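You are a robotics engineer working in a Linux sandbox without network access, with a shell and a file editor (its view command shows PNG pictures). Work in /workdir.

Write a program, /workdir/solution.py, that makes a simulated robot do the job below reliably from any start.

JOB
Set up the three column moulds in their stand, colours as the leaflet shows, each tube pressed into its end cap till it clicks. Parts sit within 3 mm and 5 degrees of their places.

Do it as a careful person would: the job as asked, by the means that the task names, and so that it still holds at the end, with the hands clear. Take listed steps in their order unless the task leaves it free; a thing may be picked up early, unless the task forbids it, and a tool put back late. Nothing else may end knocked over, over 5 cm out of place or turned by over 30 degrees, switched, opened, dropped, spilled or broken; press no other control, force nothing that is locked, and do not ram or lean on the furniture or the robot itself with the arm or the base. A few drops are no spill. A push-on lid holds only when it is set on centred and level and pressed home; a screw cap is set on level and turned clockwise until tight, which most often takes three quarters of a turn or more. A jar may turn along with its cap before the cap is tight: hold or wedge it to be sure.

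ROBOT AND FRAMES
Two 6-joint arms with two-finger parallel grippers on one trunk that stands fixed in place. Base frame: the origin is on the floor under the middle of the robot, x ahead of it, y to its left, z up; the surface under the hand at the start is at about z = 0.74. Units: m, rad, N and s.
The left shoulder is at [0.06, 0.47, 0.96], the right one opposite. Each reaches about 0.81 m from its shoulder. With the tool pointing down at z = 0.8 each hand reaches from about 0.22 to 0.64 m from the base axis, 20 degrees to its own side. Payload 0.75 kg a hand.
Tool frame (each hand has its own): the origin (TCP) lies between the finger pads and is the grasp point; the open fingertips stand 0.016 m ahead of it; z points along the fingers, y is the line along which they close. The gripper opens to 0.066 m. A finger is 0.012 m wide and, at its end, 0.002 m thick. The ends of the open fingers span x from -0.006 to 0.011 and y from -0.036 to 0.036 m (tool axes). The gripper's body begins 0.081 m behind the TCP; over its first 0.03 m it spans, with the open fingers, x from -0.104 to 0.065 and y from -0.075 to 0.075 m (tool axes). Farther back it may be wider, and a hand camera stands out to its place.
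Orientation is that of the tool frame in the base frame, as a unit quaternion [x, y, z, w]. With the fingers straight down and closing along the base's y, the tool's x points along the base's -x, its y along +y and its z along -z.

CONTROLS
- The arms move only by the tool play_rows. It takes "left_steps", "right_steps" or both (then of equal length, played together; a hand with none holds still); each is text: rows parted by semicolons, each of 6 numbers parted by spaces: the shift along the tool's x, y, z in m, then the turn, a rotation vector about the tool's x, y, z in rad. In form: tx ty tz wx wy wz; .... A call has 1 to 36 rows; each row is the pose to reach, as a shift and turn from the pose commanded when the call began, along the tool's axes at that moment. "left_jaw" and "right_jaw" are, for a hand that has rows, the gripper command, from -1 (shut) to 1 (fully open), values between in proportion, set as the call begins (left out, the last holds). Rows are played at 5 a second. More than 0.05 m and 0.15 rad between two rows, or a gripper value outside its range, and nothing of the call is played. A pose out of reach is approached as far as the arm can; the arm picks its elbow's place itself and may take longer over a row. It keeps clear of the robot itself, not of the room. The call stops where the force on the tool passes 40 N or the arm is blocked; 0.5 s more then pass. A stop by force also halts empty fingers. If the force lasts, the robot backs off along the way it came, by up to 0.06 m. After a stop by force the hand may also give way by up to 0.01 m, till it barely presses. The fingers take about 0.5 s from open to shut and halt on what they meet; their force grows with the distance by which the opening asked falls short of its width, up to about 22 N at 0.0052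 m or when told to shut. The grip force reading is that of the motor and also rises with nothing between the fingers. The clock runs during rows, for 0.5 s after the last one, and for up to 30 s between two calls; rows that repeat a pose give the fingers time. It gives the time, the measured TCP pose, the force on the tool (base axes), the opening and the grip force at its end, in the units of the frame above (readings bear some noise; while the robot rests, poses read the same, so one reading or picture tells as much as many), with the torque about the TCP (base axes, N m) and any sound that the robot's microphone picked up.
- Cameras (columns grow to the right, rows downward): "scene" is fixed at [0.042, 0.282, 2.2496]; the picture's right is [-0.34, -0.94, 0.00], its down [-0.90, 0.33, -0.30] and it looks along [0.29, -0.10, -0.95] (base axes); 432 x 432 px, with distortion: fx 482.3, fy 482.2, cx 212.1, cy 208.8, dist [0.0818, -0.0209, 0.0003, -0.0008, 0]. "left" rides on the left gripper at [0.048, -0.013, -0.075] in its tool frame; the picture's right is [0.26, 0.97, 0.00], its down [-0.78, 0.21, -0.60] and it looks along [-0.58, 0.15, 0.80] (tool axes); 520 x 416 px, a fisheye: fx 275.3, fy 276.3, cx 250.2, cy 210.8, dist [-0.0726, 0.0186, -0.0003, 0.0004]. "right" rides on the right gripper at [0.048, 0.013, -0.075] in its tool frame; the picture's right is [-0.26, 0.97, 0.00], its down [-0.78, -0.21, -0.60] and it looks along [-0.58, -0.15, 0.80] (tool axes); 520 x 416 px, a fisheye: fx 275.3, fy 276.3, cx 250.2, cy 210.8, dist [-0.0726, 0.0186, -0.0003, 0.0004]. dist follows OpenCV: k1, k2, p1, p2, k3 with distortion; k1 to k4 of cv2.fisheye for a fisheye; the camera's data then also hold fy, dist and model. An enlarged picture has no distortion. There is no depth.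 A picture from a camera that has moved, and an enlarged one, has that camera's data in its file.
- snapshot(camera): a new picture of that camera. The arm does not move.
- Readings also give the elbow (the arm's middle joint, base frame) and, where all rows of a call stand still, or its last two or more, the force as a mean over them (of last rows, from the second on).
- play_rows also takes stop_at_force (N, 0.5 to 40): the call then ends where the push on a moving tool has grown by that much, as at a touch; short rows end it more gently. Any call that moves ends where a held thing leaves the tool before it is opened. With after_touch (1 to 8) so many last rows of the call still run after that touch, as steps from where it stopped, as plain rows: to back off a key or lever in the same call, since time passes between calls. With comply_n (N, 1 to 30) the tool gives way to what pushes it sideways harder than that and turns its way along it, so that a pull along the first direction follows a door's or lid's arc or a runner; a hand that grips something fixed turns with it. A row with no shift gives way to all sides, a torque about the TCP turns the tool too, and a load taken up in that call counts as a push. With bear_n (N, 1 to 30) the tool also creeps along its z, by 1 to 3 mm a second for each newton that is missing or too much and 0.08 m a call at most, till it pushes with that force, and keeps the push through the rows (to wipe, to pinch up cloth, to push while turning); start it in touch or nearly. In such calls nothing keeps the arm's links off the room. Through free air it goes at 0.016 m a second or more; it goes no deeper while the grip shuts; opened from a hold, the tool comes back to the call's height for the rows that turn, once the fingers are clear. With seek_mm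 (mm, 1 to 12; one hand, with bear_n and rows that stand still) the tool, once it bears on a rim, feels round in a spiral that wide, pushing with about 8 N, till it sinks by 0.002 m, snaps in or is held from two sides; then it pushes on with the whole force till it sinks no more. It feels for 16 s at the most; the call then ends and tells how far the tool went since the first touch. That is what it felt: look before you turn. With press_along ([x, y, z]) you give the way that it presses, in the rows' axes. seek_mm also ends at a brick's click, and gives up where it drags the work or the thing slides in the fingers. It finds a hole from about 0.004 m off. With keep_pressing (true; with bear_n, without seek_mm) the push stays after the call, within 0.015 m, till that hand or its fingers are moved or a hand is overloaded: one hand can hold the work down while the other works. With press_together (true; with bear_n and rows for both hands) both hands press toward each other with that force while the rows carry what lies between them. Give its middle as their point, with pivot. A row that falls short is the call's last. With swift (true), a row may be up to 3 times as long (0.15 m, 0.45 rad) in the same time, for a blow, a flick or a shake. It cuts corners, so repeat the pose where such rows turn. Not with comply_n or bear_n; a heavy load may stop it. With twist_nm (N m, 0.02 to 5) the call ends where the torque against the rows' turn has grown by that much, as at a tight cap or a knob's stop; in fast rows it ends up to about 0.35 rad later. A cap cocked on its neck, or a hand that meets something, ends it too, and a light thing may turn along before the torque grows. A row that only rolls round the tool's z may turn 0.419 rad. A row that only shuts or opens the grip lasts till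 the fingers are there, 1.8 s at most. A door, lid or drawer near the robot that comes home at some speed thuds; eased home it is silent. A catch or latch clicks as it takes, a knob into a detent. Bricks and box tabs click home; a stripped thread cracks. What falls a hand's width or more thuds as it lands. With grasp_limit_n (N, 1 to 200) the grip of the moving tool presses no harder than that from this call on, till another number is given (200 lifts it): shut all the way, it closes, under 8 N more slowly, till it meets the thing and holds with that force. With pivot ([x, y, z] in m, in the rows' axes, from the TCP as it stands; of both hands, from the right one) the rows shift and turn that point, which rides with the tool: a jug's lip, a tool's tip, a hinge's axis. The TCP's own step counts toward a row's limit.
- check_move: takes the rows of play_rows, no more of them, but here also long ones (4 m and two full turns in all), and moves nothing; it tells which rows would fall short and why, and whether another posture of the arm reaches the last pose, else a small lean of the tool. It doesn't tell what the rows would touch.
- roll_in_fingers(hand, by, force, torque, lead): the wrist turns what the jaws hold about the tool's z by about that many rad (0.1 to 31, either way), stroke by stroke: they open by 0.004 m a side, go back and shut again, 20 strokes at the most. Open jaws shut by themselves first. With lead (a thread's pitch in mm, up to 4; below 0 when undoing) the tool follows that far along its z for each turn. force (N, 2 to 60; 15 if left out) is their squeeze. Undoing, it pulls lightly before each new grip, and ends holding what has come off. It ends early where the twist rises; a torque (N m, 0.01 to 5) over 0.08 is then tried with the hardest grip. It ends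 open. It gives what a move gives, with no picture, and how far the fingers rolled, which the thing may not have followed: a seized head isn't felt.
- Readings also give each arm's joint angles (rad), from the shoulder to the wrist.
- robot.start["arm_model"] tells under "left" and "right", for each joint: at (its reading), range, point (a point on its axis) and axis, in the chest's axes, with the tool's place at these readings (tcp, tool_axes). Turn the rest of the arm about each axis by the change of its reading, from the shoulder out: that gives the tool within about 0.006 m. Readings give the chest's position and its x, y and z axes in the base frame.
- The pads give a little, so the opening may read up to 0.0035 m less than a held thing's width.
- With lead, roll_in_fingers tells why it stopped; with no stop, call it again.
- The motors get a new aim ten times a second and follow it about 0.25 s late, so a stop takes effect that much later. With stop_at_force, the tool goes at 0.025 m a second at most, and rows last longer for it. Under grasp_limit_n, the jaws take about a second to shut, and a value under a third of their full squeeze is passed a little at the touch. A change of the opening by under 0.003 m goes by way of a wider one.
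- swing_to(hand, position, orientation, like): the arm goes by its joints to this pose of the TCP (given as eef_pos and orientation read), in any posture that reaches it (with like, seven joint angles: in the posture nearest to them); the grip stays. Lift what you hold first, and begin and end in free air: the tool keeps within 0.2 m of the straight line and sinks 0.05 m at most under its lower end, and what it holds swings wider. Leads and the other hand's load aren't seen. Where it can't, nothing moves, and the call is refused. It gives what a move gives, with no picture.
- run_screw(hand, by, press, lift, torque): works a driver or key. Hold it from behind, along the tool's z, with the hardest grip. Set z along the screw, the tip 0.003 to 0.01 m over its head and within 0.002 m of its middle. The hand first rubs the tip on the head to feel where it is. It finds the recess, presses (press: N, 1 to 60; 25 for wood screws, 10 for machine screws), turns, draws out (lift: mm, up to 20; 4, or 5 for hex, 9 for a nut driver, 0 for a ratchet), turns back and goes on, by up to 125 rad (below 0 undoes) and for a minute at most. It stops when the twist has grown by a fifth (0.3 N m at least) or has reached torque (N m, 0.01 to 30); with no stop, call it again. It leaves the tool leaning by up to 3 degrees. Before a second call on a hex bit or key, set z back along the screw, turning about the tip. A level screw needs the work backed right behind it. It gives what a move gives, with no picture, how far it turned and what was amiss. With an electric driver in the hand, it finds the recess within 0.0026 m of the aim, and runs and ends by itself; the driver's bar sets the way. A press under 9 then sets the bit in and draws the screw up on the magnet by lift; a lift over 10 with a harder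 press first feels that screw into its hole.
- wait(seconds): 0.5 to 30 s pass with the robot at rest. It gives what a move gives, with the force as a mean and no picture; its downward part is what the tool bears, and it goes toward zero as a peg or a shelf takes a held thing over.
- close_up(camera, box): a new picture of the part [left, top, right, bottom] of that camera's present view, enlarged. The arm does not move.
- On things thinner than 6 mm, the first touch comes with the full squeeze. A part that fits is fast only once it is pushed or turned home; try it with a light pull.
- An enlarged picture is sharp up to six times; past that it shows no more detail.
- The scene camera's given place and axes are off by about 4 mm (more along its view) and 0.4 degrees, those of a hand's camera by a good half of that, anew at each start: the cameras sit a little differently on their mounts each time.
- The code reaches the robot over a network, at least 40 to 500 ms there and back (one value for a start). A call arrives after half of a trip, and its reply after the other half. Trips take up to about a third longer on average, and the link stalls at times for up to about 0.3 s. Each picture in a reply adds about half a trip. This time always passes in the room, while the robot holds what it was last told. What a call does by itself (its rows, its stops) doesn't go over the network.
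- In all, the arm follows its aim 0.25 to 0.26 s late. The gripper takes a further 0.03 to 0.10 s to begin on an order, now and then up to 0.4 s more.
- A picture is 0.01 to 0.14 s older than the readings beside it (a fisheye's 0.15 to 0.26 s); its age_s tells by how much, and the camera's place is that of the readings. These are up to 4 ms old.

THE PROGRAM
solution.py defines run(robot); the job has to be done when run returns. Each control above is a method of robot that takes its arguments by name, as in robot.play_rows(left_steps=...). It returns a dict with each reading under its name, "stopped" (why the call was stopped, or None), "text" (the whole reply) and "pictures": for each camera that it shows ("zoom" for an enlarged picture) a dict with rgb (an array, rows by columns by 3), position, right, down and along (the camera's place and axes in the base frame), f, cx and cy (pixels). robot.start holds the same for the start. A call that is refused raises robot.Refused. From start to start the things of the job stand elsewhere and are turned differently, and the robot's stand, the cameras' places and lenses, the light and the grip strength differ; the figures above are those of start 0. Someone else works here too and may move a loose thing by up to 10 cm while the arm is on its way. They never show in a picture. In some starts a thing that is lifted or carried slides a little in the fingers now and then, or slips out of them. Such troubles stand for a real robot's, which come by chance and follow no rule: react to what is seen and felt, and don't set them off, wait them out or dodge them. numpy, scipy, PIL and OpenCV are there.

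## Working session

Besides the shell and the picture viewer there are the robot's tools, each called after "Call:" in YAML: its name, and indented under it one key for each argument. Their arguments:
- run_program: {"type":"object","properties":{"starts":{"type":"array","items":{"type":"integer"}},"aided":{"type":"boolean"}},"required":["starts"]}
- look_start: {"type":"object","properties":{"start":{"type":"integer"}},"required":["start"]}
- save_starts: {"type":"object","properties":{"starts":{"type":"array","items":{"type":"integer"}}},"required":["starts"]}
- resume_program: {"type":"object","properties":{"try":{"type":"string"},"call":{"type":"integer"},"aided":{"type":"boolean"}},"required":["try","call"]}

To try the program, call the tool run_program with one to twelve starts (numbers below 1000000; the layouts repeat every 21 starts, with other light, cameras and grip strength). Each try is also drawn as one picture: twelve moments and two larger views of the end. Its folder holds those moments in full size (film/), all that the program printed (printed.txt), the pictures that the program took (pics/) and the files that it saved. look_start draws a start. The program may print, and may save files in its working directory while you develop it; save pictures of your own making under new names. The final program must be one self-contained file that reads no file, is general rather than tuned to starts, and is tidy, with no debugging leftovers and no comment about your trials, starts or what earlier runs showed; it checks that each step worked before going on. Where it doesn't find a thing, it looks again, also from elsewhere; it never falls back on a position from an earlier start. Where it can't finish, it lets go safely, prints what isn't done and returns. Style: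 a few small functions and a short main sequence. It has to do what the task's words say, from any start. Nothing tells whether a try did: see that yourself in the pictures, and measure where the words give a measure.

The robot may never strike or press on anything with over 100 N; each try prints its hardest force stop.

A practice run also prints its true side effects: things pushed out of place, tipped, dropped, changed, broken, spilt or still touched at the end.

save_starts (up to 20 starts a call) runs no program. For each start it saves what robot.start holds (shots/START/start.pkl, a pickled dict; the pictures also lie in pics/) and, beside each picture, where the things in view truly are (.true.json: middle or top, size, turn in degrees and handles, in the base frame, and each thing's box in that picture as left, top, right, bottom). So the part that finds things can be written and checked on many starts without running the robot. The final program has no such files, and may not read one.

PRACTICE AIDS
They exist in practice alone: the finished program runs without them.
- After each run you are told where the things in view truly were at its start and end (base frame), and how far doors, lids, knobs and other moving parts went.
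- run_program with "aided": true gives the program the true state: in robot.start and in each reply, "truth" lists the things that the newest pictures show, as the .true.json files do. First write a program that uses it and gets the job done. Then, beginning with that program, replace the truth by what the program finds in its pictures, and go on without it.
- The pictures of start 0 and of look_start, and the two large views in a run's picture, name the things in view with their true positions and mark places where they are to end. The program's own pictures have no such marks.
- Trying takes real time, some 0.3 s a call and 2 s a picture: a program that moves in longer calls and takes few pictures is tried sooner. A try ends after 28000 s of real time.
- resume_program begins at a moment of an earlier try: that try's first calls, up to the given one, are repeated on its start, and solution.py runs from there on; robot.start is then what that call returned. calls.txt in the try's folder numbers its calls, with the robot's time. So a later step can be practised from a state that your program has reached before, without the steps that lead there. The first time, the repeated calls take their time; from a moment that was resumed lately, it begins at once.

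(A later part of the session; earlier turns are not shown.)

```bash
cd /workdir && sed -n 320,348p solution.py; echo ......; sed -n 600,1030p solution.py
```

```text
        doubt = inv(prior + np.outer(spin, spin) + jacobian.T * weight @ jacobian)
        pose = motion(doubt @ (prior @ difference(expected, pose) + jacobian.T * weight @ gap), pose[:3, 3]) @ pose
    vote = votes(view, points, pixels, normals)
    return Fit(pose, vote @ good / vote.sum(), vote @ (1.5 * good - 0.5), doubt)


def match(view, thing, poses, spread, screens=(), mask=None, grain=0.0012):
    """Slides the thing's outline at each pose over the picture, by up to spread; gives (score, pose), best first."""
    if not poses:
        return []
    zoom = view.lens["f"] / ((thing.at(poses[0]).middle - view.eye) @ view.pose[:3, 2])
    scale = min(1, 1 / (abs(zoom) * grain))
    small = cv2.GaussianBlur(cv2.resize(view.tones, None, fx=scale, fy=scale, interpolation=cv2.INTER_AREA), (0, 0), 0.6)
    gx, gy = cv2.Sobel(small, -1, 1, 0) / 4, cv2.Sobel(small, -1, 0, 1) / 4
    field = np.dstack([(gx * gx - gy * gy).sum(2), (2 * gx * gy).sum(2)]) / ((gx * gx + gy * gy).sum(2, keepdims=True) + 400)
    if mask is not None:
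        field *= cv2.dilate(cv2.resize(mask, field.shape[1::-1]), np.ones((3, 3)))[..., None]
    r = int(spread * abs(zoom) * scale) + 1
    field, found = np.pad(field, ((r, r + 2), (r, r + 2), (0, 0))), []
    for pose in poses:
        points, pixels, normals = view.outline(thing.at(pose), screens)
        if len(points) < 12:
            found.append((0, pose))
            continue
        cells = ((pixels + 0.5) * scale).astype(int)
        (u, v), (w, h) = cells.min(0), np.ptp(cells, axis=0) + 1
        template, vote, (nx, ny) = np.zeros((h, w, 2), np.float32), votes(view, points, pixels, normals), normals.T
        np.add.at(template, (cells[:, 1] - v, cells[:, 0] - u), np.c_[vote * (nx * nx - ny * ny), vote * 2 * nx * ny])
        _, score, _, at = cv2.minMaxLoc(cv2.matchTemplate(field[v:v + h + 2 * r, u:u + w + 2 * r], template, cv2.TM_CCORR))
......

PAINTS = ("purple", "teal", "yellow")
BOARD_FROM_STAND = shift((-0.07, 0, 0))
BENCH_MIDDLE, TABLE_SPAN = np.array([0.52, 0.05, TABLE_Z]), (0.33, 0.63)
TRUNK = Thing("trunk", "black", shift(X * 0.06))
LEAFLET_LEAN = 1.03
SEAT = {"cap": 10.2, "yoke": 68.2, "tube": 14.2, "rod": 14.2, "guide": 116.4}  # mm over the stand's foot
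LYING = {"cap": np.pi / 2, "guide": np.pi / 2, "tube": 1.545, "rod": 1.69}  # tilt of a part on its side
Stance = namedtuple("Stance", "trust attitudes sway lift", defaults=(0.002, 0))  # give or take sway, about lift over the ground


class Bench:
    """What stands where."""

    def __init__(self, robot):
        self.robot, self.camera = robot, View(robot.start["pictures"]["scene"]).pose
        self.arms = left, right = Arm(robot, "left"), Arm(robot, "right")
        left.other, right.other = right, left
        self.stand, self.board, self.leaflet = Thing("stand", "wooden"), Thing("board", "green"), Thing("leaflet", "white")
        self.parts = [Thing("yoke", "wooden"), *(Thing(*name) for name in [("cap", "orange"), ("tube", "white")] * 3),
                      *(Thing(kind, colour) for kind in ("guide", "rod") for colour in PAINTS)]
        self.setbacks, self.dice = 0, np.random.default_rng(0)

    def whim(self):
        """A random cost that grows with each setback, so that the next try goes another way."""
        return self.dice.uniform(0, min(3, self.setbacks) / 2)

    def things(self, *without):
        held = [arm.held for arm in self.arms]
        return [t for t in (self.stand, self.board, self.leaflet, *self.parts) if t.pose is not None and t not in (*without, *held)]

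    def missing(self):
        return [t for t in (self.stand, self.leaflet, *self.parts) if t.pose is None]

    def fixture(self):
        """The stand with all that is seated in it."""
        return replace(self.stand, riders=[t.at(inv(self.stand.pose) @ t.pose) for t in self.parts if t.slot is not None])

    def screens(self, *without):
        """All that may hide something, the hands and what they hold included."""
        things = [t for t in (self.stand, *self.parts) if t.pose is not None and t not in without]
        return things + [screen for arm in self.arms for screen in arm.screens(arm.q, arm.width)]

    def look(self, centre, radius):
        return close_up(self.robot, "scene", self.camera, np.asarray(centre, float), radius)

    def seat(self, kind, slot):
        """Where a part belongs; slots count from the left."""
        return self.stand.pose @ shift(np.array([0, (1 - slot) * PITCH, SEAT[kind]]) * MM)

    def rested(self, thing, way=Z):
        """The thing's pose, moved along the way onto whatever is under it."""
        points = surface(thing)
        floor = np.full(len(points), {"stand": BOARD_Z, "yoke": BOARD_Z + 0.01, "leaflet": BOARD_Z}.get(thing.kind, TABLE_Z))
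        for fixture in (self.board, self.stand) if thing.kind in SEAT else ():
            plate = SHAPES[fixture.kind][0]
            over = (abs(apply(inv(fixture.pose), points)[:, :2]) / MM + 5 < plate.size).all(1)
            floor[over] = floor[over].clip(BOARD_Z + plate.z1 * MM)
        return shift(way / way[2] * (floor - points[:, 2]).max()) @ thing.pose


def stances(kind):
    """The ways in which a thing may stand, lie, sit on another or lean, the likeliest first."""
    if kind == "leaflet":
        return [Stance(1, turn(Z, np.arange(-0.5, 0.51, 0.03)) @ turn(Y, -LEAFLET_LEAN), 0.03)]
    if kind in ROUND:
        level = usual = [np.eye(4)]
        upset = [Stance(1, [turn(v[3:]) for v in leans(0.27)[1:]], 0.2), Stance(0.9, [turn(Y, np.pi)]),
                 Stance(1, turn(Z, np.arange(48) * np.pi / 24) @ turn(Y, LYING[kind]), 0.03)]
        askew = [[turn(v[3:]) for v in leans(*angles, count=32)[1:]] for angles in np.arange(1, 16).reshape(5, 3) * np.pi / 16]
    else:
        level, usual = turn(Z, np.arange(-1.56, 1.6, 0.03)), turn(Z, np.arange(-0.21, 0.22, 0.03))
        upset, askew = [Stance(1, level, 0.03)], [[turn(v[3:]) @ pose for v in leans(0.2)[1:] for pose in level[::2]]]
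    odd = [Stance(0.85, level, lift=lift) for lift in (0.03, 0.06, 0.09, 0.12)] + [Stance(0.85, some, 0.2, 0.005) for some in askew]
    return [Stance(1, usual, 0.03), *upset] if kind == "stand" else [Stance(1, usual), *upset, *odd]


def candidates(bench, view, thing, upset):
    """Scored poses at which the thing's outline and colour show in a wide view; once upset, it may lie, also on the stand."""
    seated = [t for t in bench.parts if t.slot is not None and t.kind != thing.kind]
    backdrop = [bench.stand, *seated] if upset else [bench.leaflet] if thing.kind == "tube" else []
    mask, step = view.mask(thing.colour, bench.things(bench.board, *backdrop)), 0.08 if thing.kind in ROUND else 0.2
    level = BOARD_Z + (0.015 if upset else HEIGHT[thing.kind] * MM / 2)
    spots = view.on_level(np.argwhere(mask)[:, ::-1], level)
    cells, counts = np.unique(np.round(spots[:, :2] / step) * step, axis=0, return_counts=True)
    middle = BENCH_MIDDLE if bench.stand.pose is None else bench.stand.middle + X * 0.04
    cells = cells[(counts > 25) & (abs(cells - middle[:2]) - step / 2 < TABLE_SPAN).all(1)]
    attitudes = [a for stance in stances(thing.kind)[:None if upset else 1] if not stance.lift for a in stance.attitudes]
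    scored = [(0, shift((*cell, level) - thing.at(a).middle) @ a) for cell in cells for a in attitudes]
    for spread, grain in ((0.6 * step, 0.003), (0.015, 0.0015)):
        scored = match(view, thing, [pose for _, pose in scored], spread, mask=mask, grain=grain)[:30]
        scored = [(score, bench.rested(thing.at(pose), pose[:3, 3] - view.eye)) for score, pose in scored]
    return [(score, pose) for score, pose in scored if (abs(thing.at(pose).middle - middle)[:2] < TABLE_SPAN).all()]


def collar_right(view, thing):
    """The pose of the thing; a lying tube is turned end for end if its collar would be at the brighter end."""
    if thing.kind != "tube" or abs(thing.pose[2, 2]) > 0.4:
        return thing.pose
    ends = view.project(apply(thing.pose, np.outer((6, 104), Z) * MM) + Z * 0.025).astype(int).clip(0, view.size - 1)
    foot, collar = view.rgb[ends[:, 1], ends[:, 0]].sum(1)
    return motion(np.r_[0, 0, 0, thing.pose[:3, 0] * np.pi * (collar > foot)], thing.middle) @ thing.pose


def colour_agrees(view, mask, thing):
    """How well the thing's colour fills its outline and ends there, from 0 to 1."""
    ground = view.on_level(np.indices(mask.shape)[::-1, ::3, ::3].reshape(2, -1).T, TABLE_Z)
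    inside, around = (hidden(thing, ground, view.eye, skin) for skin in (0, -8))
    filled, spilt = (mask[::3, ::3].ravel()[area].sum() / (area.sum() + 1) for area in (inside, around & ~inside))
    if thing.colour == "wooden":  # wood glares too much to tell
        return 1
    if abs(thing.pose[2, 2]) < 0.4:
        return np.clip((filled - spilt) / 0.5, 0, 1)
    return np.clip(filled / 0.04 if thing.colour == "white" else (filled - spilt) / 0.3, 0, 1)


def fit_stance(bench, view, mask, thing, spot, stance):
    """The best fit of the thing near the spot, in that stance."""
    def rest(pose):
        way = thing.at(pose).middle - view.eye
        return collar_right(view, thing.at(shift(way / way[2] * stance.lift) @ bench.rested(thing.at(pose), way)))

    def fitted(pose):
        for reaches in ((8, 8, 5, 5, 3), (3, 2, 1.5)):
            pose, *_ = fit = refine(view, thing.at(pose), slack, screens, rest(pose), reaches)
        return fit

    slack, screens = (0.03, 0.03, 0.0002 + stance.lift, stance.sway, stance.sway, 0.2), [t for t in bench.things() if t.kind in ROUND]
    poses = [shift(spot - thing.at(a).middle) @ a for a in stance.attitudes]
    for spread, keep in ((0.7 * extent(thing.kind), 12), (0.012, 8)):
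        poses = [rest(pose) for _, pose in match(view, thing, poses, spread, screens, mask, 0.002)[:keep]]
    return max(map(fitted, poses), key=lambda fit: fit.count)


def inspect(bench, look, thing, spot):
    """Fits the thing in a close view of the spot; a less likely stance has to fit much better, and the colour has to agree."""
    view = look(spot, 0.03 + 1.2 * extent(thing.kind))
    mask, best = view.mask(thing.colour, [t for t in bench.things() if t.kind == thing.kind]), Fit(None, 0)
    for stance in stances(thing.kind):
        fit = fit_stance(bench, view, mask, thing, spot, stance)
        fit = fit._replace(share=fit.share * np.clip(fit.count / 50, 0, 1) * stance.trust * colour_agrees(view, mask, thing.at(fit.pose)))
        best = fit if fit.share * fit.count > 1.2 * best.share * best.count + 3 else best
        if best.share > 0.8:
            break
    return best


def search(bench, look, thing, views, upset):
    """Gives the thing a pose if the wide views show it."""
    scored = [s for view in views for s in candidates(bench, view, thing, upset)]
    best, taken, tried = Fit(None, 0.55 + 0.09 * bench.whim()), [t.middle for t in bench.things() if t.kind in ROUND], []
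    for _, pose in sorted(scored, key=lambda s: -s[0]):
        spot = thing.at(pose).middle
        if best.share < 0.7 and len(tried) < 6 and all(norm(spot - other) > 0.03 for other in tried + taken):
            tried.append(spot)
            fit = inspect(bench, look, thing, spot)
            if fit.share > 0.45 and norm(thing.at(fit.pose).middle - spot) > 0.02:
                fit = inspect(bench, look, thing, thing.at(fit.pose).middle)
            best = max(best, fit, key=lambda fit: fit.share)
    thing.pose = best.pose


def level_camera(bench):
    """The stand is level on its board, which tells how the scene camera is off."""
    view = bench.look(bench.stand.middle, 0.19)
    seen = locate(view, bench.stand, loose(0.03, 0.1), 0.01).pose
    bench.stand.pose = shift((*seen[:2, 3], BOARD_Z)) @ turn(Z, np.arctan2(-seen[0, 1], seen[1, 1]))
    bench.camera[:], bench.board.pose = bench.stand.pose @ inv(seen) @ bench.camera, bench.stand.pose @ BOARD_FROM_STAND


def in_sight(bench, spots, waist):
    """Which of the spots the scene camera sees past the arms when they are parked at that waist angle."""
    eye, postures = bench.camera[:3, 3], {arm: arm.parked(waist) for arm in bench.arms}
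    body = np.vstack([p for arm, q in postures.items() for p in (arm.body(q), np.linspace(arm.shoulder, arm.links(q)[0][:3, 3]))])
    return norm(np.cross(unit(spots - eye)[:, None], body - eye), axis=2).min(1) > 0.04


def from_above(bench):
    """Yields the scene camera and where it is to look, each time with the arms parked off what they hid before."""
    spots = BENCH_MIDDLE + block((-220, 220), (-520, 520), (0, 0), 40) * MM
    sights, unseen = {waist: in_sight(bench, spots, waist) for waist in WAISTS}, np.ones(len(spots))
    for _ in range(3):
        waist = max(sights, key=lambda waist: unseen @ sights[waist])
        unseen[sights.pop(waist)] *= 0.125
        park(bench, waist)
        yield bench.look, [BENCH_MIDDLE + (x, y, 0) for x in (-0.16, 0.16) for y in (-0.43, 0, 0.43)]


def from_the_hands(bench):
    """Yields a hand's camera and where it is to look, each time from another place."""
    for arm in bench.arms:
        park(bench)
        for spot in (apply(bench.board.pose, np.array([x, arm.side * y, 0])) for y in (0.45, 0.15) for x in (-0.1, 0.15)):
            travel(bench, arm, max(vantages(bench, arm, spot, (0.38,)), key=lambda q: arm.tool(q)[2, 3], default=arm.q))
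            yield arm.look, [spot]


def survey(bench, outlooks):
    """Looks for every thing that has no pose, from one outlook after another."""
    for look, spots in outlooks(bench) if bench.missing() else ():
        views = [look(spot, 0.32) for spot in spots]
        for upset in (False, True):
            in_vain = []
            for thing in bench.missing():
                if str(thing) not in in_vain and (thing is bench.stand or bench.stand.pose is not None):
                    search(bench, look, thing, views, upset)
                if thing.pose is None:
                    in_vain.append(str(thing))
                elif thing is bench.stand:
                    level_camera(bench)
        if not bench.missing():
            return
    if bench.stand.pose is None or bench.leaflet.pose is None and outlooks is from_the_hands:
        raise Setback(f"the {bench.missing()[0]} is not to be seen")


def read_leaflet(bench):
    """The colours of the moulds from left to right, from the first clear look at the leaflet's view from above."""
    moulds = apply(bench.leaflet.pose, np.array([block((-97, -77), (y - 10, y + 10), (0, 0), 1) for y in (-130, -151, -172)]) * MM)
    for look, _ in chain(from_above(bench), from_the_hands(bench)):
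        view = look(moulds.mean((0, 1)), 0.09)
        r, g, b = cv2.split(np.log(cv2.remap(cv2.blur(view.rgb, (3, 3)), np.float32(view.project(moulds)), None, cv2.INTER_LINEAR) + 5.0))
        hints = np.percentile([b - g + 0.5 * (r - g), g - r, np.minimum(r, g) - b], 88, axis=2)  # by paint and slot
        clear = hints > np.median(hints, axis=1, keepdims=True) + 0.2
        if clear.any(0).all():
            return [PAINTS[k] for k in clear.argmax(0)]
    raise Setback("the leaflet's colours can't be read")


# ---------------------------------------------------------------- planning

# Ways to hold a part: place on it (y, z in mm), mm ahead of the TCP, least and most degrees off its axis, cost.
HOLDS = {"cap": [(0, 19, 8, 0, 56, 0), (0, 6, 8, 128, 144, 1)],
         "guide": [(0, 17.5, 8, 0, 48, 0), (0, 11.5, 8, 128, 144, 1)],
         "tube": [(0, 102, 5, 0, 64, 0), (0, 84, 4, 56, 104, 1), (0, 26, 4, 88, 136, 2)],
         "rod": [(0, 132, 4, 24, 80, 0), (0, 105, 12, 48, 96, 2), (0, 45, 10, 64, 144, 3)],
         "yoke": [(y, 8, 8, 0, 48, 0) for y in (-PITCH / 2, PITCH / 2)]}
# What a part goes into or over on its way down, and how high over its seat it is when it gets there.
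GATES = {"cap": [("stand", 0.0078)], "yoke": [("stand", 0.021)], "tube": [("yoke", 0.066), ("cap", 0.02)],
         "rod": [("tube", 0.11)], "guide": [("rod", 0.042), ("tube", 0.008)]}
RISE, HOVER = 0.04, 0.006
ON_BOARD, BEFORE_BOARD = (-118, 118), (-183, -183)  # where parts may be set down between two moves, in mm from the board's middle
Plan = namedtuple("Plan", "cost arm hold pick_spin put_spin goal")


def gape(part):
    return min(OPEN, WIDTH[part.kind] + 0.024)


def room(things, points):
    """How much room the points have to the things and the table."""
    low, high = points.reshape(-1, 3).min(0), points.reshape(-1, 3).max(0)
    near = [t for t in things if t.kind not in ROUND or norm(t.middle - t.middle.clip(low, high)) < 0.11]
    return np.minimum(distance([TRUNK, *near], points), points[..., 2] - TABLE_Z)


def strain(q):
    """How awkward postures are; infinite if they are out of reach."""
    _, lift, elbow, twist, pitch, roll = np.moveaxis(q, -1, 0)
    cost = (np.exp((0.7 - elbow) / 0.14) + np.exp((elbow - 2.6) / 0.1) + np.exp((lift - 1.15) / 0.03) + np.exp((0.27 - pitch) / 0.08)
            + 0.15 * twist ** 2 + 0.06 * roll ** 2 + np.exp((abs(roll) - 2.9) / 0.06))
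    return np.nan_to_num(cost, nan=np.inf)


def crowding(things, arm, q, opening):
    """How near the arm comes to things in these postures; infinite if it would touch."""
    gaps = room(things, arm.body(q, opening))
    gaps[..., 2 * len(FINGER):] -= 0.006
    return np.where(gaps.min(-1) < -0.001, np.inf, 0.5 * np.exp(-gaps / 0.004).sum(-1))


def holds(kind):
    for y, z, ahead, least, most, cost in HOLDS[kind]:
        for lean in {k * a for a in range(least, most + 1, 8) for k in (-1, 1)}:
            hold = shift((0, y * MM, z * MM)) @ turn(Y, np.pi - np.radians(lean)) @ shift((-4 * MM, 0, -ahead * MM))
            yield hold, cost + ((abs(lean) - 24) / 60) ** 2


def headroom(bench, part, pose):
    """How far straight up from the pose the part is free to be carried."""
    free = bench.seat(part.kind, 1)[2, 3] + GATES[part.kind][0][1] + 0.02
    in_stand = min(norm((bench.seat(part.kind, slot) - pose)[:2, 3]) for slot in range(3)) < 0.015
    return max(RISE, in_stand * (free - pose[2, 3]))


def plan_move(bench, arm, part, start, goal):
    """The best way for the arm to take the part from the start and lower it into the goal."""
    things = bench.things(part)
    spins = turn(Z, np.arange(0, 2 * np.pi, np.pi / 18 if part.kind in ROUND else np.pi))
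    ends = [shift(np.outer((0, 0.5, 1), Z * headroom(bench, part, pose)))[:, None] @ pose @ spins for pose in (start, shift(Z * 0.002) @ goal)]
    options, seating = [], headroom(bench, part, goal) > RISE
    for hold, cost in holds(part.kind):
        blind = seating and part.kind == "rod" and hold[0, 2] < 0  # the fingers hide the stand from their camera
        postures = np.array([arm.solve(poses @ hold) for poses in ends])
        costs = strain(postures).max(1) + (cost + 4 * blind + bench.whim()) / 2
        options.append((costs.min(1).sum(), hold, postures, costs))
    best = Plan(np.inf, arm, None, None, None, goal)
    for bound, hold, postures, costs in sorted(options, key=lambda option: option[0]):
        if bound >= best.cost:
            break
        for q, cost in zip(postures, costs):
            cost[cost < np.inf] += crowding(things, arm, q[:, cost < np.inf], gape(part)).max(0)
        if costs.min(1).sum() < best.cost:
            best = Plan(costs.min(1).sum(), arm, hold, *spins[costs.argmin(1)], goal)
    return best


def free_poses(bench, part, arms, attitude, count, strip=ON_BOARD):
    """A few empty and level places for the part in that attitude, handy for the arms."""
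    spots = apply(bench.board.pose, block(strip, (-390, 390), (0, 0), 20) * MM)
    centred = shift(-part.at(attitude).middle * (1, 1, 0)) @ attitude
    ground = spots[:, None] + surface(part.at(centred))[::2] * (1, 1, 0)
    on_board = (abs(apply(inv(bench.board.pose), ground)[..., :2]) / MM < SHAPES["board"][0].size).all(2)
    battens = Thing("battens", "wooden", bench.board.pose @ shift((-0.085, 0, 0)))
    space = distance([TRUNK, battens, *bench.things(part, bench.board)], ground + Z * 0.004).min(1)
    cost = np.max([abs(norm((spots - arm.shoulder)[:, :2], axis=1) - 0.45) for arm in arms], axis=0) + 0.2 * np.exp(-space / 0.02)
    chosen = []
    for k in np.argsort(cost):
        if len(set(on_board[k])) == 1 and space[k] > 0.01 and all(norm(spots[k] - spot) > 0.04 for spot in chosen):
            chosen.append(spots[k])
    return [bench.rested(part.at(shift(spot) @ centred)) for spot in chosen[:count]]


def plan_next(bench, part, goal):
    """The part's next move: into its goal, else upright to where a hand can take it on, else laid so that it can be stood up."""
    def best(plans):
        return min(plans, key=lambda plan: plan.cost, default=Plan(np.inf, *[None] * 5))

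    def by_way_of(pose, onward):
        plan = plan_move(bench, near, part, part.pose, pose)
        return plan._replace(cost=plan.cost + 3 + onward(pose).cost) if plan.cost < np.inf else plan

    def finish(pose):
        return best(plan_move(bench, arm, part, pose, goal) for arm in bench.arms)

    def stand_up(pose):
        return best(plan_move(bench, near, part, pose, upright) for upright in free_poses(bench, part, [near], np.eye(4), 2))

    near, far = (min(bench.arms, key=lambda arm: norm(arm.shoulder - pose[:3, 3])) for pose in (part.pose, goal))
    plan = finish(part.pose) if tilt(part.pose) < 0.7 or part.kind == "yoke" else best([])
    for kinds, bearable, strip in ((ROUND, 5, ON_BOARD), (SQUAT, 12, BEFORE_BOARD)):
        if part.kind in kinds and plan.cost > bearable:
            plan = best([plan, *(by_way_of(pose, finish) for pose in free_poses(bench, part, (near, far), np.eye(4), 4, strip))])
    if plan.cost == np.inf and part.kind in ROUND:
        lying = turn(Z, np.arange(8) * np.pi / 4) @ turn(Y, LYING[part.kind])
        plan = best(by_way_of(pose, stand_up) for attitude in lying for pose in free_poses(bench, part, [near], attitude, 2))
    if plan.cost == np.inf:
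        raise Setback(f"no hand can take the {part} where it is")
    return plan


def spaced(arm, corners, easing):
    """Postures along the way through the corners, a row apart; at both ends the steps grow and shrink by the easing."""
    tools = arm.tool(corners)
    lengths = [max(norm(difference(a, b)[:3]) / 0.034, norm(p - q) / 0.15, 0.01) for a, b, p, q in zip(tools, tools[1:], corners, corners[1:])]
    marks = np.r_[0, np.cumsum(lengths)]
    steps = np.minimum(1, easing * np.minimum(k := np.arange(1, int(marks[-1] + 1 / easing) + 1), k[::-1]))
    return np.stack([np.interp(np.cumsum(steps) / steps.sum() * marks[-1], marks, joint) for joint in corners.T], 1)


def travel(bench, arm, goal):
    """Takes the arm, with what it holds, to a posture by the shortest of some detours that is clear."""
    if abs(goal - arm.q).max() < 0.03:
        return
    things, other = bench.things(), cKDTree(arm.other.body(arm.other.q))
    load = surface(arm.held.at(arm.grip)) if arm.held else np.zeros((1, 3))

    def gaps(path):
        points = np.concatenate([arm.body(path), apply(arm.tool(path), load)], 1)
        return np.minimum(room(things, points).min(1), other.query(points[:, ::3], distance_upper_bound=0.08)[0].min(1) - 0.03)

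    def detours(q):
        inward = -apply(turn(Z, q[0]), X)
        moves = [Z * up + inward * back for up in (0, 0.03, 0.06, 0.1, 0.15, 0.21) for back in (0, 0.05, 0.13) if up or back]
        return [q, *(p for p in arm.solve(shift(moves) @ arm.tool(q)) if abs(p - q).max() < 1.5)]

    ways = [np.array([arm.q, a, b, goal]) for a in detours(arm.q) for b in detours(goal)]
    ends, end_gaps, best = arm.tool(ways[0][::3])[:, None, :3, 3], gaps(ways[0][::3])[:, None], (-np.inf, None)
    for way in sorted(ways, key=lambda way: norm(np.diff(way, axis=0) * (1, 1, 1, 0.3, 0.3, 0.3), axis=1).sum()):
        path = spaced(arm, way, 0.08)
        wanted = (end_gaps - 0.003 + 0.15 * norm(arm.tool(path)[:, :3, 3] - ends, axis=2)).min(0).clip(None, 0.025)
        best = max(best, (((gaps(path) - wanted) / wanted.clip(0.006)).min(), way), key=lambda option: option[0])
        if best[0] >= 0:
            break
    if best[0] < -0.85:
        raise Setback(f"the {arm.name} arm has no clear way")
    arm.follow(spaced(arm, best[1], 0.3))


def park(bench, waist=WAISTS[0]):
    """Lifts the hands over all that may stand on the table and swings them aside."""
    for arm in sorted(bench.arms, key=lambda arm: -arm.tool()[2, 3]):
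        low = TABLE_Z + 0.19 - arm.tool()[2, 3]
        if low > 0:
            arm.rise(low, low / 4)
        travel(bench, arm, arm.parked(waist))


def vantages(bench, arm, target, ranges, busy=np.full((1, 3), 9.0)):
    """Clear postures in which the arm's camera looks down at the target from one of the ranges."""
    sight = turn(Y, 0.25)[:3, :3] @ unit(-arm.mount[:3, 3])
    bearing = np.arctan2(*(target - arm.shoulder)[1::-1])
    stances = [(lean, 0) for lean in (0.15, 0.3, 0.45, 0.6)] + [(lean, roll) for lean in (0.85, 1.0, 1.15) for roll in (-2.8, 2.8)]
    q = arm.solve(np.array([shift(target) @ turn(Z, bearing + side) @ turn(Y, np.pi - lean) @ turn(Z, roll) @ shift(-arm.mount[:3, 3] - reach * sight)
                            for side in np.arange(-0.75, 0.8, 0.25) for lean, roll in stances for reach in ranges]))
    q = q[strain(q) < 2.5]
    points = arm.body(q, OPEN)[:, ::2]
    return q[(room(bench.things(), points).min(1) > 0.025) & (cKDTree(busy).query(points, distance_upper_bound=0.1)[0].min(1) > 0.065)]


def calibrate(bench, arm):
    """Finds how the hand's camera sits by its fingers, then how the arm's readings are off by views of the stand."""
    travel(bench, arm.other, arm.other.parked())
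    options = vantages(bench, arm, bench.stand.middle, (0.26, 0.33, 0.4))
    chosen = [options[np.argmax(arm.tool(options)[:, 2, 3] - abs(options[:, 5]))]]
    while len(chosen) < 3:
        chosen.append(options[np.argmax(norm(options[:, None] - chosen, axis=2).min(1) - 9 * (options[:, 5] * arm.side < -2))])
    for q in chosen:
        travel(bench, arm, q)
        if not arm.sightings:
            view = close_up(bench.robot, arm.name, arm.mount, 0 * Z, 0.055)
            fingers = Thing("fingers", "black", np.eye(4))
            fit = locate(view, fingers, loose(0.003, 0.002), 0.007, (), depths_and_rolls(view, fingers, 0.06, 0))
            arm.mount = inv(fit.pose) @ arm.mount if fit.share > 0.6 else arm.mount
        steady(bench, arm, arm.look(bench.stand.middle, 0.16), rough=True)
    if len(arm.sightings) < 2:
        raise Setback(f"the {arm.name} camera does not find the stand")


def steady(bench, arm, view, rough=False):
    """Corrects the pose of a view of the arm's camera by the stand in it; tells whether the stand was made out."""
```

```bash
cd /workdir && sed -n 1031,1310p solution.py
```

```text
    stand, screens = bench.fixture(), [t for t in bench.screens(bench.stand) if t.slot is None]
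    pose = view.pose
    for spread, slack, depth, roll in [(0.045, loose(0.02, 0.1), 0.06, 0.12)] * rough + [(0.01, loose(0.003, 0.01), 0, 0)]:
        fit = locate(View(view.lens, pose), stand, slack, spread, screens, depths_and_rolls(view, stand, depth, roll))
        pose = stand.pose @ inv(fit.pose) @ pose
    if fit.share < 0.45:
        return False
    view.pose = pose
    if fit.count > 100:
        arm.learn(pose)
    return True


# ---------------------------------------------------------------- watching

def best_vantage(bench, watcher, part, postures):
    """The posture from which the watcher sees most of the part, past the other arm in its postures."""
    points = surface(part)
    screens = bench.things(bench.board) + watcher.other.screens(postures[-1], WIDTH[part.kind])
    busy = np.vstack([*watcher.other.body(postures, OPEN), points + Z * 0.03])
    options = vantages(bench, watcher, part.pose[:3, 3], np.add((0.16, 0.2, 0.25, 0.31, 0.39), 0.6 * extent(part.kind)), busy)

    def merit(q):
        eye = (watcher.tool(q) @ watcher.mount)[:3, 3]
        sight = eye - part.pose[:3, 3]
        effort = 0.04 * norm(q - watcher.q) + 0.05 * strain(q) + 0.15 * bench.whim()
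        return visible(screens, points, eye).mean() - 1.5 * norm(sight) - abs(unit(sight)[2] - 0.8) - effort

    return max(options, key=merit, default=watcher.parked())


def both_views(bench, part, centre):
    """The views of both hands' cameras, set right by the stand in them; the scene camera stands in for one that fails."""
    radius = max(0.1, extent(part.kind))
    views = [(arm, arm.look(centre, radius)) for arm in bench.arms]
    views = [view for arm, view in views if steady(bench, arm, view)]
    return views if len(views) == 2 else [*views, bench.look(centre, radius)]


def watch(bench, arm, target, mouth):
    """How far the held part is off the target's mouth; each view is first shifted to agree with the target."""
    part = arm.held
    views = both_views(bench, part, (mouth[:3, 3] + part.middle) / 2)
    for view in views * (target is not bench.stand):
        seen = locate(view, target, loose(0.001, 0.005, 0.0003), 0.003, bench.screens(target))
        if seen.share > 0.5:
            view.pose = shift(mouth[:3, 3] - apply(seen.pose @ inv(target.pose), mouth[:3, 3])) @ view.pose
    for spread, variants in ((0.008, leans(0.08)), (0.02, leans(0.15, 0.3))):
        pose = triangulate(views, part, loose(0.003, 0.05), spread, bench.screens(part), variants)
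        if pose is not None:
            part.pose, arm.grip = pose, inv(arm.tool()) @ pose
            return offset(pose, mouth, part.kind not in ROUND)
    raise Setback(f"the {part} can't be made out over its place")


def sits(part, seat):
    return part.pose is not None and abs(offset(part.pose, seat) / loose(0.006, 0.055, 0.005 if part.kind == "rod" else 0.002)).max() < 1


def check_seat(bench, part, slot):
    """Looks for the part in the slot and notes it as seated if it sits there; a tube has to have clicked."""
    seat = part.pose = bench.seat(part.kind, slot)
    sway = 0.002 if part.kind == "rod" else 0.05
    pose = triangulate(both_views(bench, part, part.middle), part, loose(0.002, sway), 0.008, bench.screens(part), leans(2 * sway))
    part.pose = pose if pose is not None and pose[2, 3] > seat[2, 3] - 0.006 else None
    if part.kind == "tube" and bench.arms[0].clicked:
        part.pose, part.slot = pose if sits(part, seat) else seat, slot
    elif part.kind != "tube" and sits(part, seat):
        part.slot = slot


def doubts(part):
    """The turns by which a view from afar may have mistaken the part."""
    if part.kind == "yoke":
        return [np.r_[0, 0, 0, angle * part.pose[:3, 1]] for angle in np.arange(-0.8, 0.81, 0.1)]
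    return leans(0.2) if part.kind in SQUAT else leans()


def eyed(bench, arm, part, slack, spread, variants=leans()):
    """The part's pose as the camera of the hand over it shows it."""
    view = arm.look((part.middle + arm.tool()[:3, 3]) / 2, 0.03 + extent(part.kind))
    guesses = [part.at(shift(Z * z) @ part.pose) for z in (0, -0.005, 0.005)]
    fit = max((locate(view, guess, slack, spread, bench.screens(part), variants) for guess in guesses), key=lambda fit: fit.count)
    if fit.share < 0.5:
        part.pose = None
        raise Setback(f"the {part} is not where it was")
    return fit.pose


# ---------------------------------------------------------------- handling

SKID = 0.4  # the soft arm pushes outward by this share of how far it presses down


def take(bench, part, plan):
    """Shuts the hand on the part under it."""
    arm, hold = plan.arm, plan.pick_spin @ plan.hold
    arm.settle(shift(Z * 0.02) @ part.pose @ hold, within=0.002)
    part.pose = eyed(bench, arm, part, loose(0.003, 0.03), 0.004)
    arm.settle(part.pose @ hold, within=0.0015)
    arm.jaws(0)
    if abs(arm.width + 0.002 - WIDTH[part.kind]) > min(0.007, WIDTH[part.kind] / 2):
        arm.jaws(gape(part))
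        raise Setback(f"the fingers have missed the {part}")
    arm.held, arm.grip, arm.source = part, inv(arm.tool()) @ part.pose, (part.pose, arm.q)


def carry(bench, arm, goal, posture):
    """Lifts the held part and brings it over the goal, with the arm near the posture."""
    arm.rise(headroom(bench, arm.held, arm.held.pose))
    travel(bench, arm, arm.towards(shift(Z * headroom(bench, arm.held, goal)) @ goal, arm.grip, q=posture))


def release(arm):
    """Lets go and lifts the fingers clear of the part."""
    arm.follow([arm.q], free=False)
    part, arm.held = arm.held, None
    arm.jaws(gape(part))
    arm.rise(RISE + max(0, surface(part)[:, 2].max() - arm.tool()[2, 3]))


def set_down(arm, pose):
    arm.settle(shift(Z * 0.006) @ pose, arm.grip, within=0.002)
    arm.slide(shift(Z * -0.001) @ pose, arm.grip, pace=0.002, free=False)
    release(arm)


def gates(bench, part, goal, slot):
    """Yields what the part has to go into or over on its way down, each with the part's pose as it gets there."""
    for kind, height in GATES[part.kind]:
        target = next(t for t in (bench.stand, *bench.parts) if t.kind == kind and (t.slot == slot or kind not in ROUND))
        astray = np.eye(4) if target is bench.stand else target.pose @ inv(bench.seat(kind, target.slot))
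        mouth = shift(Z * height) @ goal
        mouth[:2, 3] = apply(astray, mouth[:3, 3])[:2]
        yield target, mouth


def thread(bench, arm, target, mouth):
    """Lines the held part up just over the target's mouth and lowers it till it has gone in."""
    part = arm.held
    spin, inside = 0.3 if part.kind in ROUND else 4, -0.005 if part.kind == "rod" else -0.002
    for width in (0.002, 0.0025, 0.003, 0.002, 0.004, 0.003):
        for _ in range(3):
            arm.settle(shift(Z * HOVER) @ mouth, arm.grip, spin, 0.0013, 3)
            if norm(watch(bench, arm, target, mouth) * (1, 1, 0.1, 0.05, 0.05, 0.12)) < 0.002:
                break
        arm.wriggle(mouth, spin, width, (0.001, -0.0075))
        if inside - 0.002 < offset(part.pose, mouth)[2] < HOVER:
            arm.wriggle(mouth, spin, width, (-0.006, inside - 0.01))
        miss = watch(bench, arm, target, mouth)
        if miss[2] < inside - norm(miss[3:5]) * WIDTH[part.kind]:
            return
        if miss[2] > HOVER:
            break
    raise Setback(f"the {part} does not go into its place")


def push_home(arm, seat):
    """Lowers the held part into its seat and lets go; a tube is pressed harder and harder till it clicks."""
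    for depth in (0.002, 0.006, 0.01, 0.016, 0.024, 0.034):
        arm.slide(shift((SKID * arm.inward - Z) * depth) @ seat, arm.grip, 0.3, 0.005, free=False)
        if arm.held.kind != "tube" or arm.clicked:
            break
    release(arm)


def insert(bench, arm, goal, slot):
    """Threads the held part while the other hand watches; gives where to push it so that the parts' plays don't add up."""
    steps = list(gates(bench, arm.held, goal, slot))
    postures = np.array([arm.q, arm.towards(goal, arm.grip), arm.towards(steps[0][1], arm.grip)])
    travel(bench, arm.other, best_vantage(bench, arm.other, arm.held.at(shift(Z * HOVER) @ steps[0][1]), postures))
    watch(bench, arm, *steps[0])
    for target, mouth in steps:
        thread(bench, arm, target, mouth)
    return shift((goal - mouth)[:3, 3] * (1, 1, 0)) @ goal


def move(bench, part, slot):
    """Takes the part one move on toward its slot, unless a close look at it calls for another plan."""
    seat = bench.seat(part.kind, slot)
    plan = plan_next(bench, part, seat)
    arm, goal = plan.arm, plan.goal @ plan.put_spin @ inv(plan.pick_spin)
    postures = arm.solve(np.array([shift(Z * rise) @ pose @ plan.pick_spin @ plan.hold for pose, rise in (
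        (part.pose, RISE), (part.pose, 0), (goal, headroom(bench, part, goal)), (goal, 0.002))]))
    if cKDTree(np.vstack(arm.body(postures))).query(arm.other.body(arm.other.q))[0].min() < 0.06:
        travel(bench, arm.other, arm.other.parked())
    travel(bench, arm, postures[0])
    arm.jaws(gape(part))
    planned, part.pose = part.pose, eyed(bench, arm, part, loose(0.008, 0.1, 0.003), 0.02, doubts(part))
    if norm(offset(part.pose, planned)[3:]) > 0.12:
        return
    take(bench, part, plan)
    if not sits(part, seat):
        carry(bench, arm, goal, postures[2])
    if plan.goal is not seat:
        return set_down(arm, goal)
    try:
        push_home(arm, part.pose if sits(part, seat) else insert(bench, arm, goal, slot))
    except Slip:
        arm.rise(RISE)
    check_seat(bench, part, slot)
    if part.pose is None:
        raise Setback(f"the {part} is not in its place")


def let_go(bench):
    """Puts back whatever a hand still holds, and parks the arms."""
    for arm in bench.arms:
        if arm.held:
            travel(bench, arm.other, arm.other.parked())
            with suppress(Slip):
                carry(bench, arm, *arm.source)
                set_down(arm, arm.source[0])
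    park(bench)


# ---------------------------------------------------------------- the job

def start_over(bench, spare, slot):
    """Finds all loose parts anew; a spare part may also have fallen into the slot."""
    let_go(bench)
    for part in bench.parts:
        part.pose = None if part.slot is None else part.pose
    survey(bench, from_above)
    seat = bench.seat(spare[0].kind, slot)
    for part in [part for part in spare if part.pose is None or norm((part.pose - seat)[:3, 3]) < 0.02][:1]:
        park(bench)
        for arm in bench.arms:
            travel(bench, arm, best_vantage(bench, arm, part.at(seat), arm.other.q[None]))
        check_seat(bench, part, slot)
    survey(bench, from_the_hands)


def install(bench, spare, slot):
    """Seats one of the spare parts in the slot, starting over after each setback."""
    bench.setbacks, patience, upset = 0, 16, False
    for arm in bench.arms:
        arm.clicked = False
    while all(part.slot != slot for part in spare):
        if patience <= 0:
            raise Setback(f"the {spare[0]} could not be put into its place")
        at_hand, seat = [part for part in spare if part.pose is not None], bench.seat(spare[0].kind, slot)
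        patience -= 1 if at_hand or upset else 7
        try:
            if upset or not at_hand:
                start_over(bench, spare, slot)
            else:
                move(bench, min(at_hand, key=lambda part: norm((part.pose - seat)[:3, 3])), slot)
            upset = False
        except Setback as setback:
            print(f"Trying again: {setback}.")
            bench.setbacks, upset = bench.setbacks + 1, True


def assemble(bench, colours):
    """Seats the parts kind by kind; the slot farthest from where they wait comes first."""
    for kind in SEAT:
        parts = [part for part in bench.parts if part.kind == kind]
        leftward = sum(part.middle[1] - bench.stand.middle[1] for part in parts if part.pose is not None)
        for slot in (1,) if kind == "yoke" else (2, 1, 0) if leftward > 0 else (0, 1, 2):
            install(bench, [part for part in parts if part.slot is None and (part.colour == colours[slot] or part.colour not in PAINTS)], slot)


def run(robot):
    bench = Bench(robot)
    try:
        survey(bench, from_above)
        for arm in bench.arms:
            calibrate(bench, arm)
        survey(bench, from_the_hands)
        assemble(bench, read_leaflet(bench))
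    except Exception as reason:
        print(f"Stopping: {reason}. Not in place: {', '.join(str(part) for part in bench.parts if part.slot is None)}.")
    for _ in range(3):
        with suppress(Setback, robot.Refused):
            return let_go(bench)
```

```bash
cd /workdir/dev && cat s4.py; cat s10.py; ls ../runs | cut -c1-3 | uniq -c | tr '\n' ' '; ls ../runs/033_start1054; cat ../src/z_dev.py
```

```text
"""final offsets of parts relative to the stand, from truth"""
from ld import *
for d in sorted(glob.glob(f'/workdir/runs/{sys.argv[1]}*')):
    r=Run(d.split('/')[-1]);last={};s0=None
    for e in r.notes('call'):
        for t in e[5].get('truth',[]):
            if t['name'].endswith('stand'): s=t;s0=s0 or t
            elif s0:
                p=(np.array(t['centre'])-s0['centre'])*1000;k=round(p[1]/72)
                if abs(p[0])<8 and abs(k)<2 and abs(p[1]-72*k)<8: last[t['name'].split()[-1],-k]=t
    c=np.array(s['centre'])*1000;o=d[-7:]+' stand moved %s'%(c-np.array(s0['centre'])*1000)[:2]
    for k in ('cap','yoke','tube','rod','guide'):
        o+=' '+k
        for j in (-1,0,1):
            if (k,j) not in last: continue
            t=last[k,j];p=np.array(t['centre'])*1000-c;p[1]+=72*j;o+='(%d %d %d t%s)'%(round(p[0]),round(p[1]),round(t['centre'][2]*1000)%100,t['tilt'])
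    print(o)
from ld import *
import os
for d in sorted(sum((glob.glob(f'/workdir/runs/{p}_start*') for p in sys.argv[1:]),[])):
    r=Run(os.path.basename(d));o=[];s0=None
    for e in r.notes('call'):
        for t in e[5].get('truth',[]):
            if t['name'].endswith('stand'):
                c=np.array(t['centre'])*1000;s0=c if s0 is None else s0;v=tuple(int(x) for x in np.round(c-s0)[:2])
                if not o or o[-1][1]!=v: o.append((e[0],v))
                last=e[0];T=t
    print(os.path.basename(d),' '.join(f'{n}:{v[0]},{v[1]}' for n,v in o[1:]),'last',last)
print(T)
      1 002       1 004       1 005       1 006       1 007       1 008       1 009       1 010       4 011      12 012       3 013       1 014       3 015       1 016       1 017       8 018       8 019      10 020       8 021       1 022       1 023      10 024       1 025      12 026       3 027       8 033 calls.txt
film
film.png
log.pkl
pics
printed.txt
solution.py
start.pkl
trace.txt


# ---------------------------------------------------------------- development harness
import pickle, time, traceback


class Dev:
    views = 4

    def __init__(self):
        self.log, self.t0, self.n, self.zooms, self.truth, self.clock, self.spent = [], time.time(), 0, 0, [], 0, {}

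    def fmt(self, a):
        if isinstance(a, Fit):
            return f"fit[{self.fmt(a.pose)} s{a.share:.2f} n{a.count:.0f}]"
        if isinstance(a, Plan):
            z = a.hold[:3, 2]
            return f"plan[{a.cost:.1f} {a.arm.name} h{a.hold[2, 3] * 1000:.0f} lean{np.degrees(np.arctan2(z[0], -z[2])):.0f} goal {self.fmt(a.goal)}]"
        if isinstance(a, np.ndarray) and a.shape == (4, 4):
            return "(%.1f %.1f %.1f t%.1f)" % (*(a[:3, 3] * 1000), np.degrees(tilt(a)))
        if isinstance(a, np.ndarray) and a.shape == (6,):
            return "<%.1f %.1f %.1f|%.1f %.1f %.1f>" % (*(a[:3] * 1000), *np.degrees(a[3:]))
        return str(a)

    def say(self, *a):
        line = f"#{self.n} z{self.zooms} {self.clock:.0f}s/{time.time() - self.t0:.0f} " + " ".join(map(self.fmt, a))
        with open("trace.txt", "a") as f:
            f.write(line + "\n")

    def note(self, *a):
        self.log.append((self.n, self.zooms) + a)

    def fit(self, view, thing, best, screens):
        pack = lambda t: (t.kind, t.colour, t.pose, None, [pack(r) for r in t.riders])
        self.note("fit", view.lens.get("number"), view.pose, pack(thing), tuple(best), [pack(t) for t in screens])

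    def true(self, thing):
        ts = [t for t in self.truth if t["name"].endswith(thing.kind)]
        t = min(ts, key=lambda t: norm(t["centre"] - thing.middle), default=None)
        return t and f"true({t['centre'][0] * 1000:.0f} {t['centre'][1] * 1000:.0f} {t['centre'][2] * 1000:.0f} t{t['tilt']})"

    def state(self, bench):
        pack = lambda t: (t.pose, t.slot)
        arms = [{k: (bench.parts.index(v) if isinstance(v, Thing) else list(v) if isinstance(v, list) else v) for k, v in vars(a).items() if k not in ("robot", "other")} for a in bench.arms]
        self.note("state", bench.camera, [pack(t) for t in (bench.stand, bench.board, bench.leaflet, *bench.parts)], arms)
        self.say("STATE")
        self.save()

    def restore(self, bench, run, call):
        log = pickle.load(open(f"/workdir/runs/{run}/log.pkl", "rb"))
        _, _, _, bench.camera, things, arms = [e for e in log if e[2] == "state" and e[0] == call][-1]
        for t, (pose, slot) in zip((bench.stand, bench.board, bench.leaflet, *bench.parts), things):
            t.pose, t.slot = pose, slot
        for a, d in zip(bench.arms, arms):
            vars(a).update(d)
            a.held = None if a.held is None else bench.parts[a.held]
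        self.n = call

    def save(self):
        pickle.dump(self.log, open("log.pkl", "wb"))


class Spy:
    def __init__(self, robot):
        self.robot, self.start, self.Refused = robot, dict(robot.start), robot.Refused
        DEV.truth = robot.start.get("truth", [])

    def __getattr__(self, name):
        def call(**k):
            t = time.time()
            r = getattr(self.robot, name)(**k)
            DEV.n += 1
            DEV.spent[name] = DEV.spent.get(name, 0) + time.time() - t
            DEV.truth, DEV.clock = r.get("truth", DEV.truth), r.get("clock", DEV.clock)
            if "zoom" in r.get("pictures", {}):
                DEV.zooms += 1
                r["pictures"]["zoom"]["number"] = DEV.zooms
            DEV.note("call", name, k, {a: b for a, b in r.items() if a != "pictures"})
            extra = [l for l in r["text"].split("\n") if not l.startswith(("left_", "right_", "clock", "chest", "left joints", "right joints", "stops so far"))]
            if extra and name != "close_up":
                DEV.say("REPLY", name, r["stopped"], extra)
            return r
        return call


def resumed(robot, run, call):
    robot.start = pickle.load(open(f"/workdir/runs/{run}/start.pkl", "rb"))
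    pickle.dump(robot.start, open("start.pkl", "wb"))
    bench = Bench(robot)
    DEV.restore(bench, run, call)
    return bench


DEV = Dev()
job = run


def run(robot):
    try:
        spy = Spy(robot)
        if "arm_model" in robot.start and len(robot.start.get("pictures", {})) == 3:
            pickle.dump(robot.start, open("start.pkl", "wb"))
        (globals().get("experiment") or job)(spy)
    except Exception:
        DEV.say(traceback.format_exc())
        print(traceback.format_exc()[-700:])
    finally:
        DEV.say("END", {k: round(v) for k, v in DEV.spent.items()})
        DEV.save()
```

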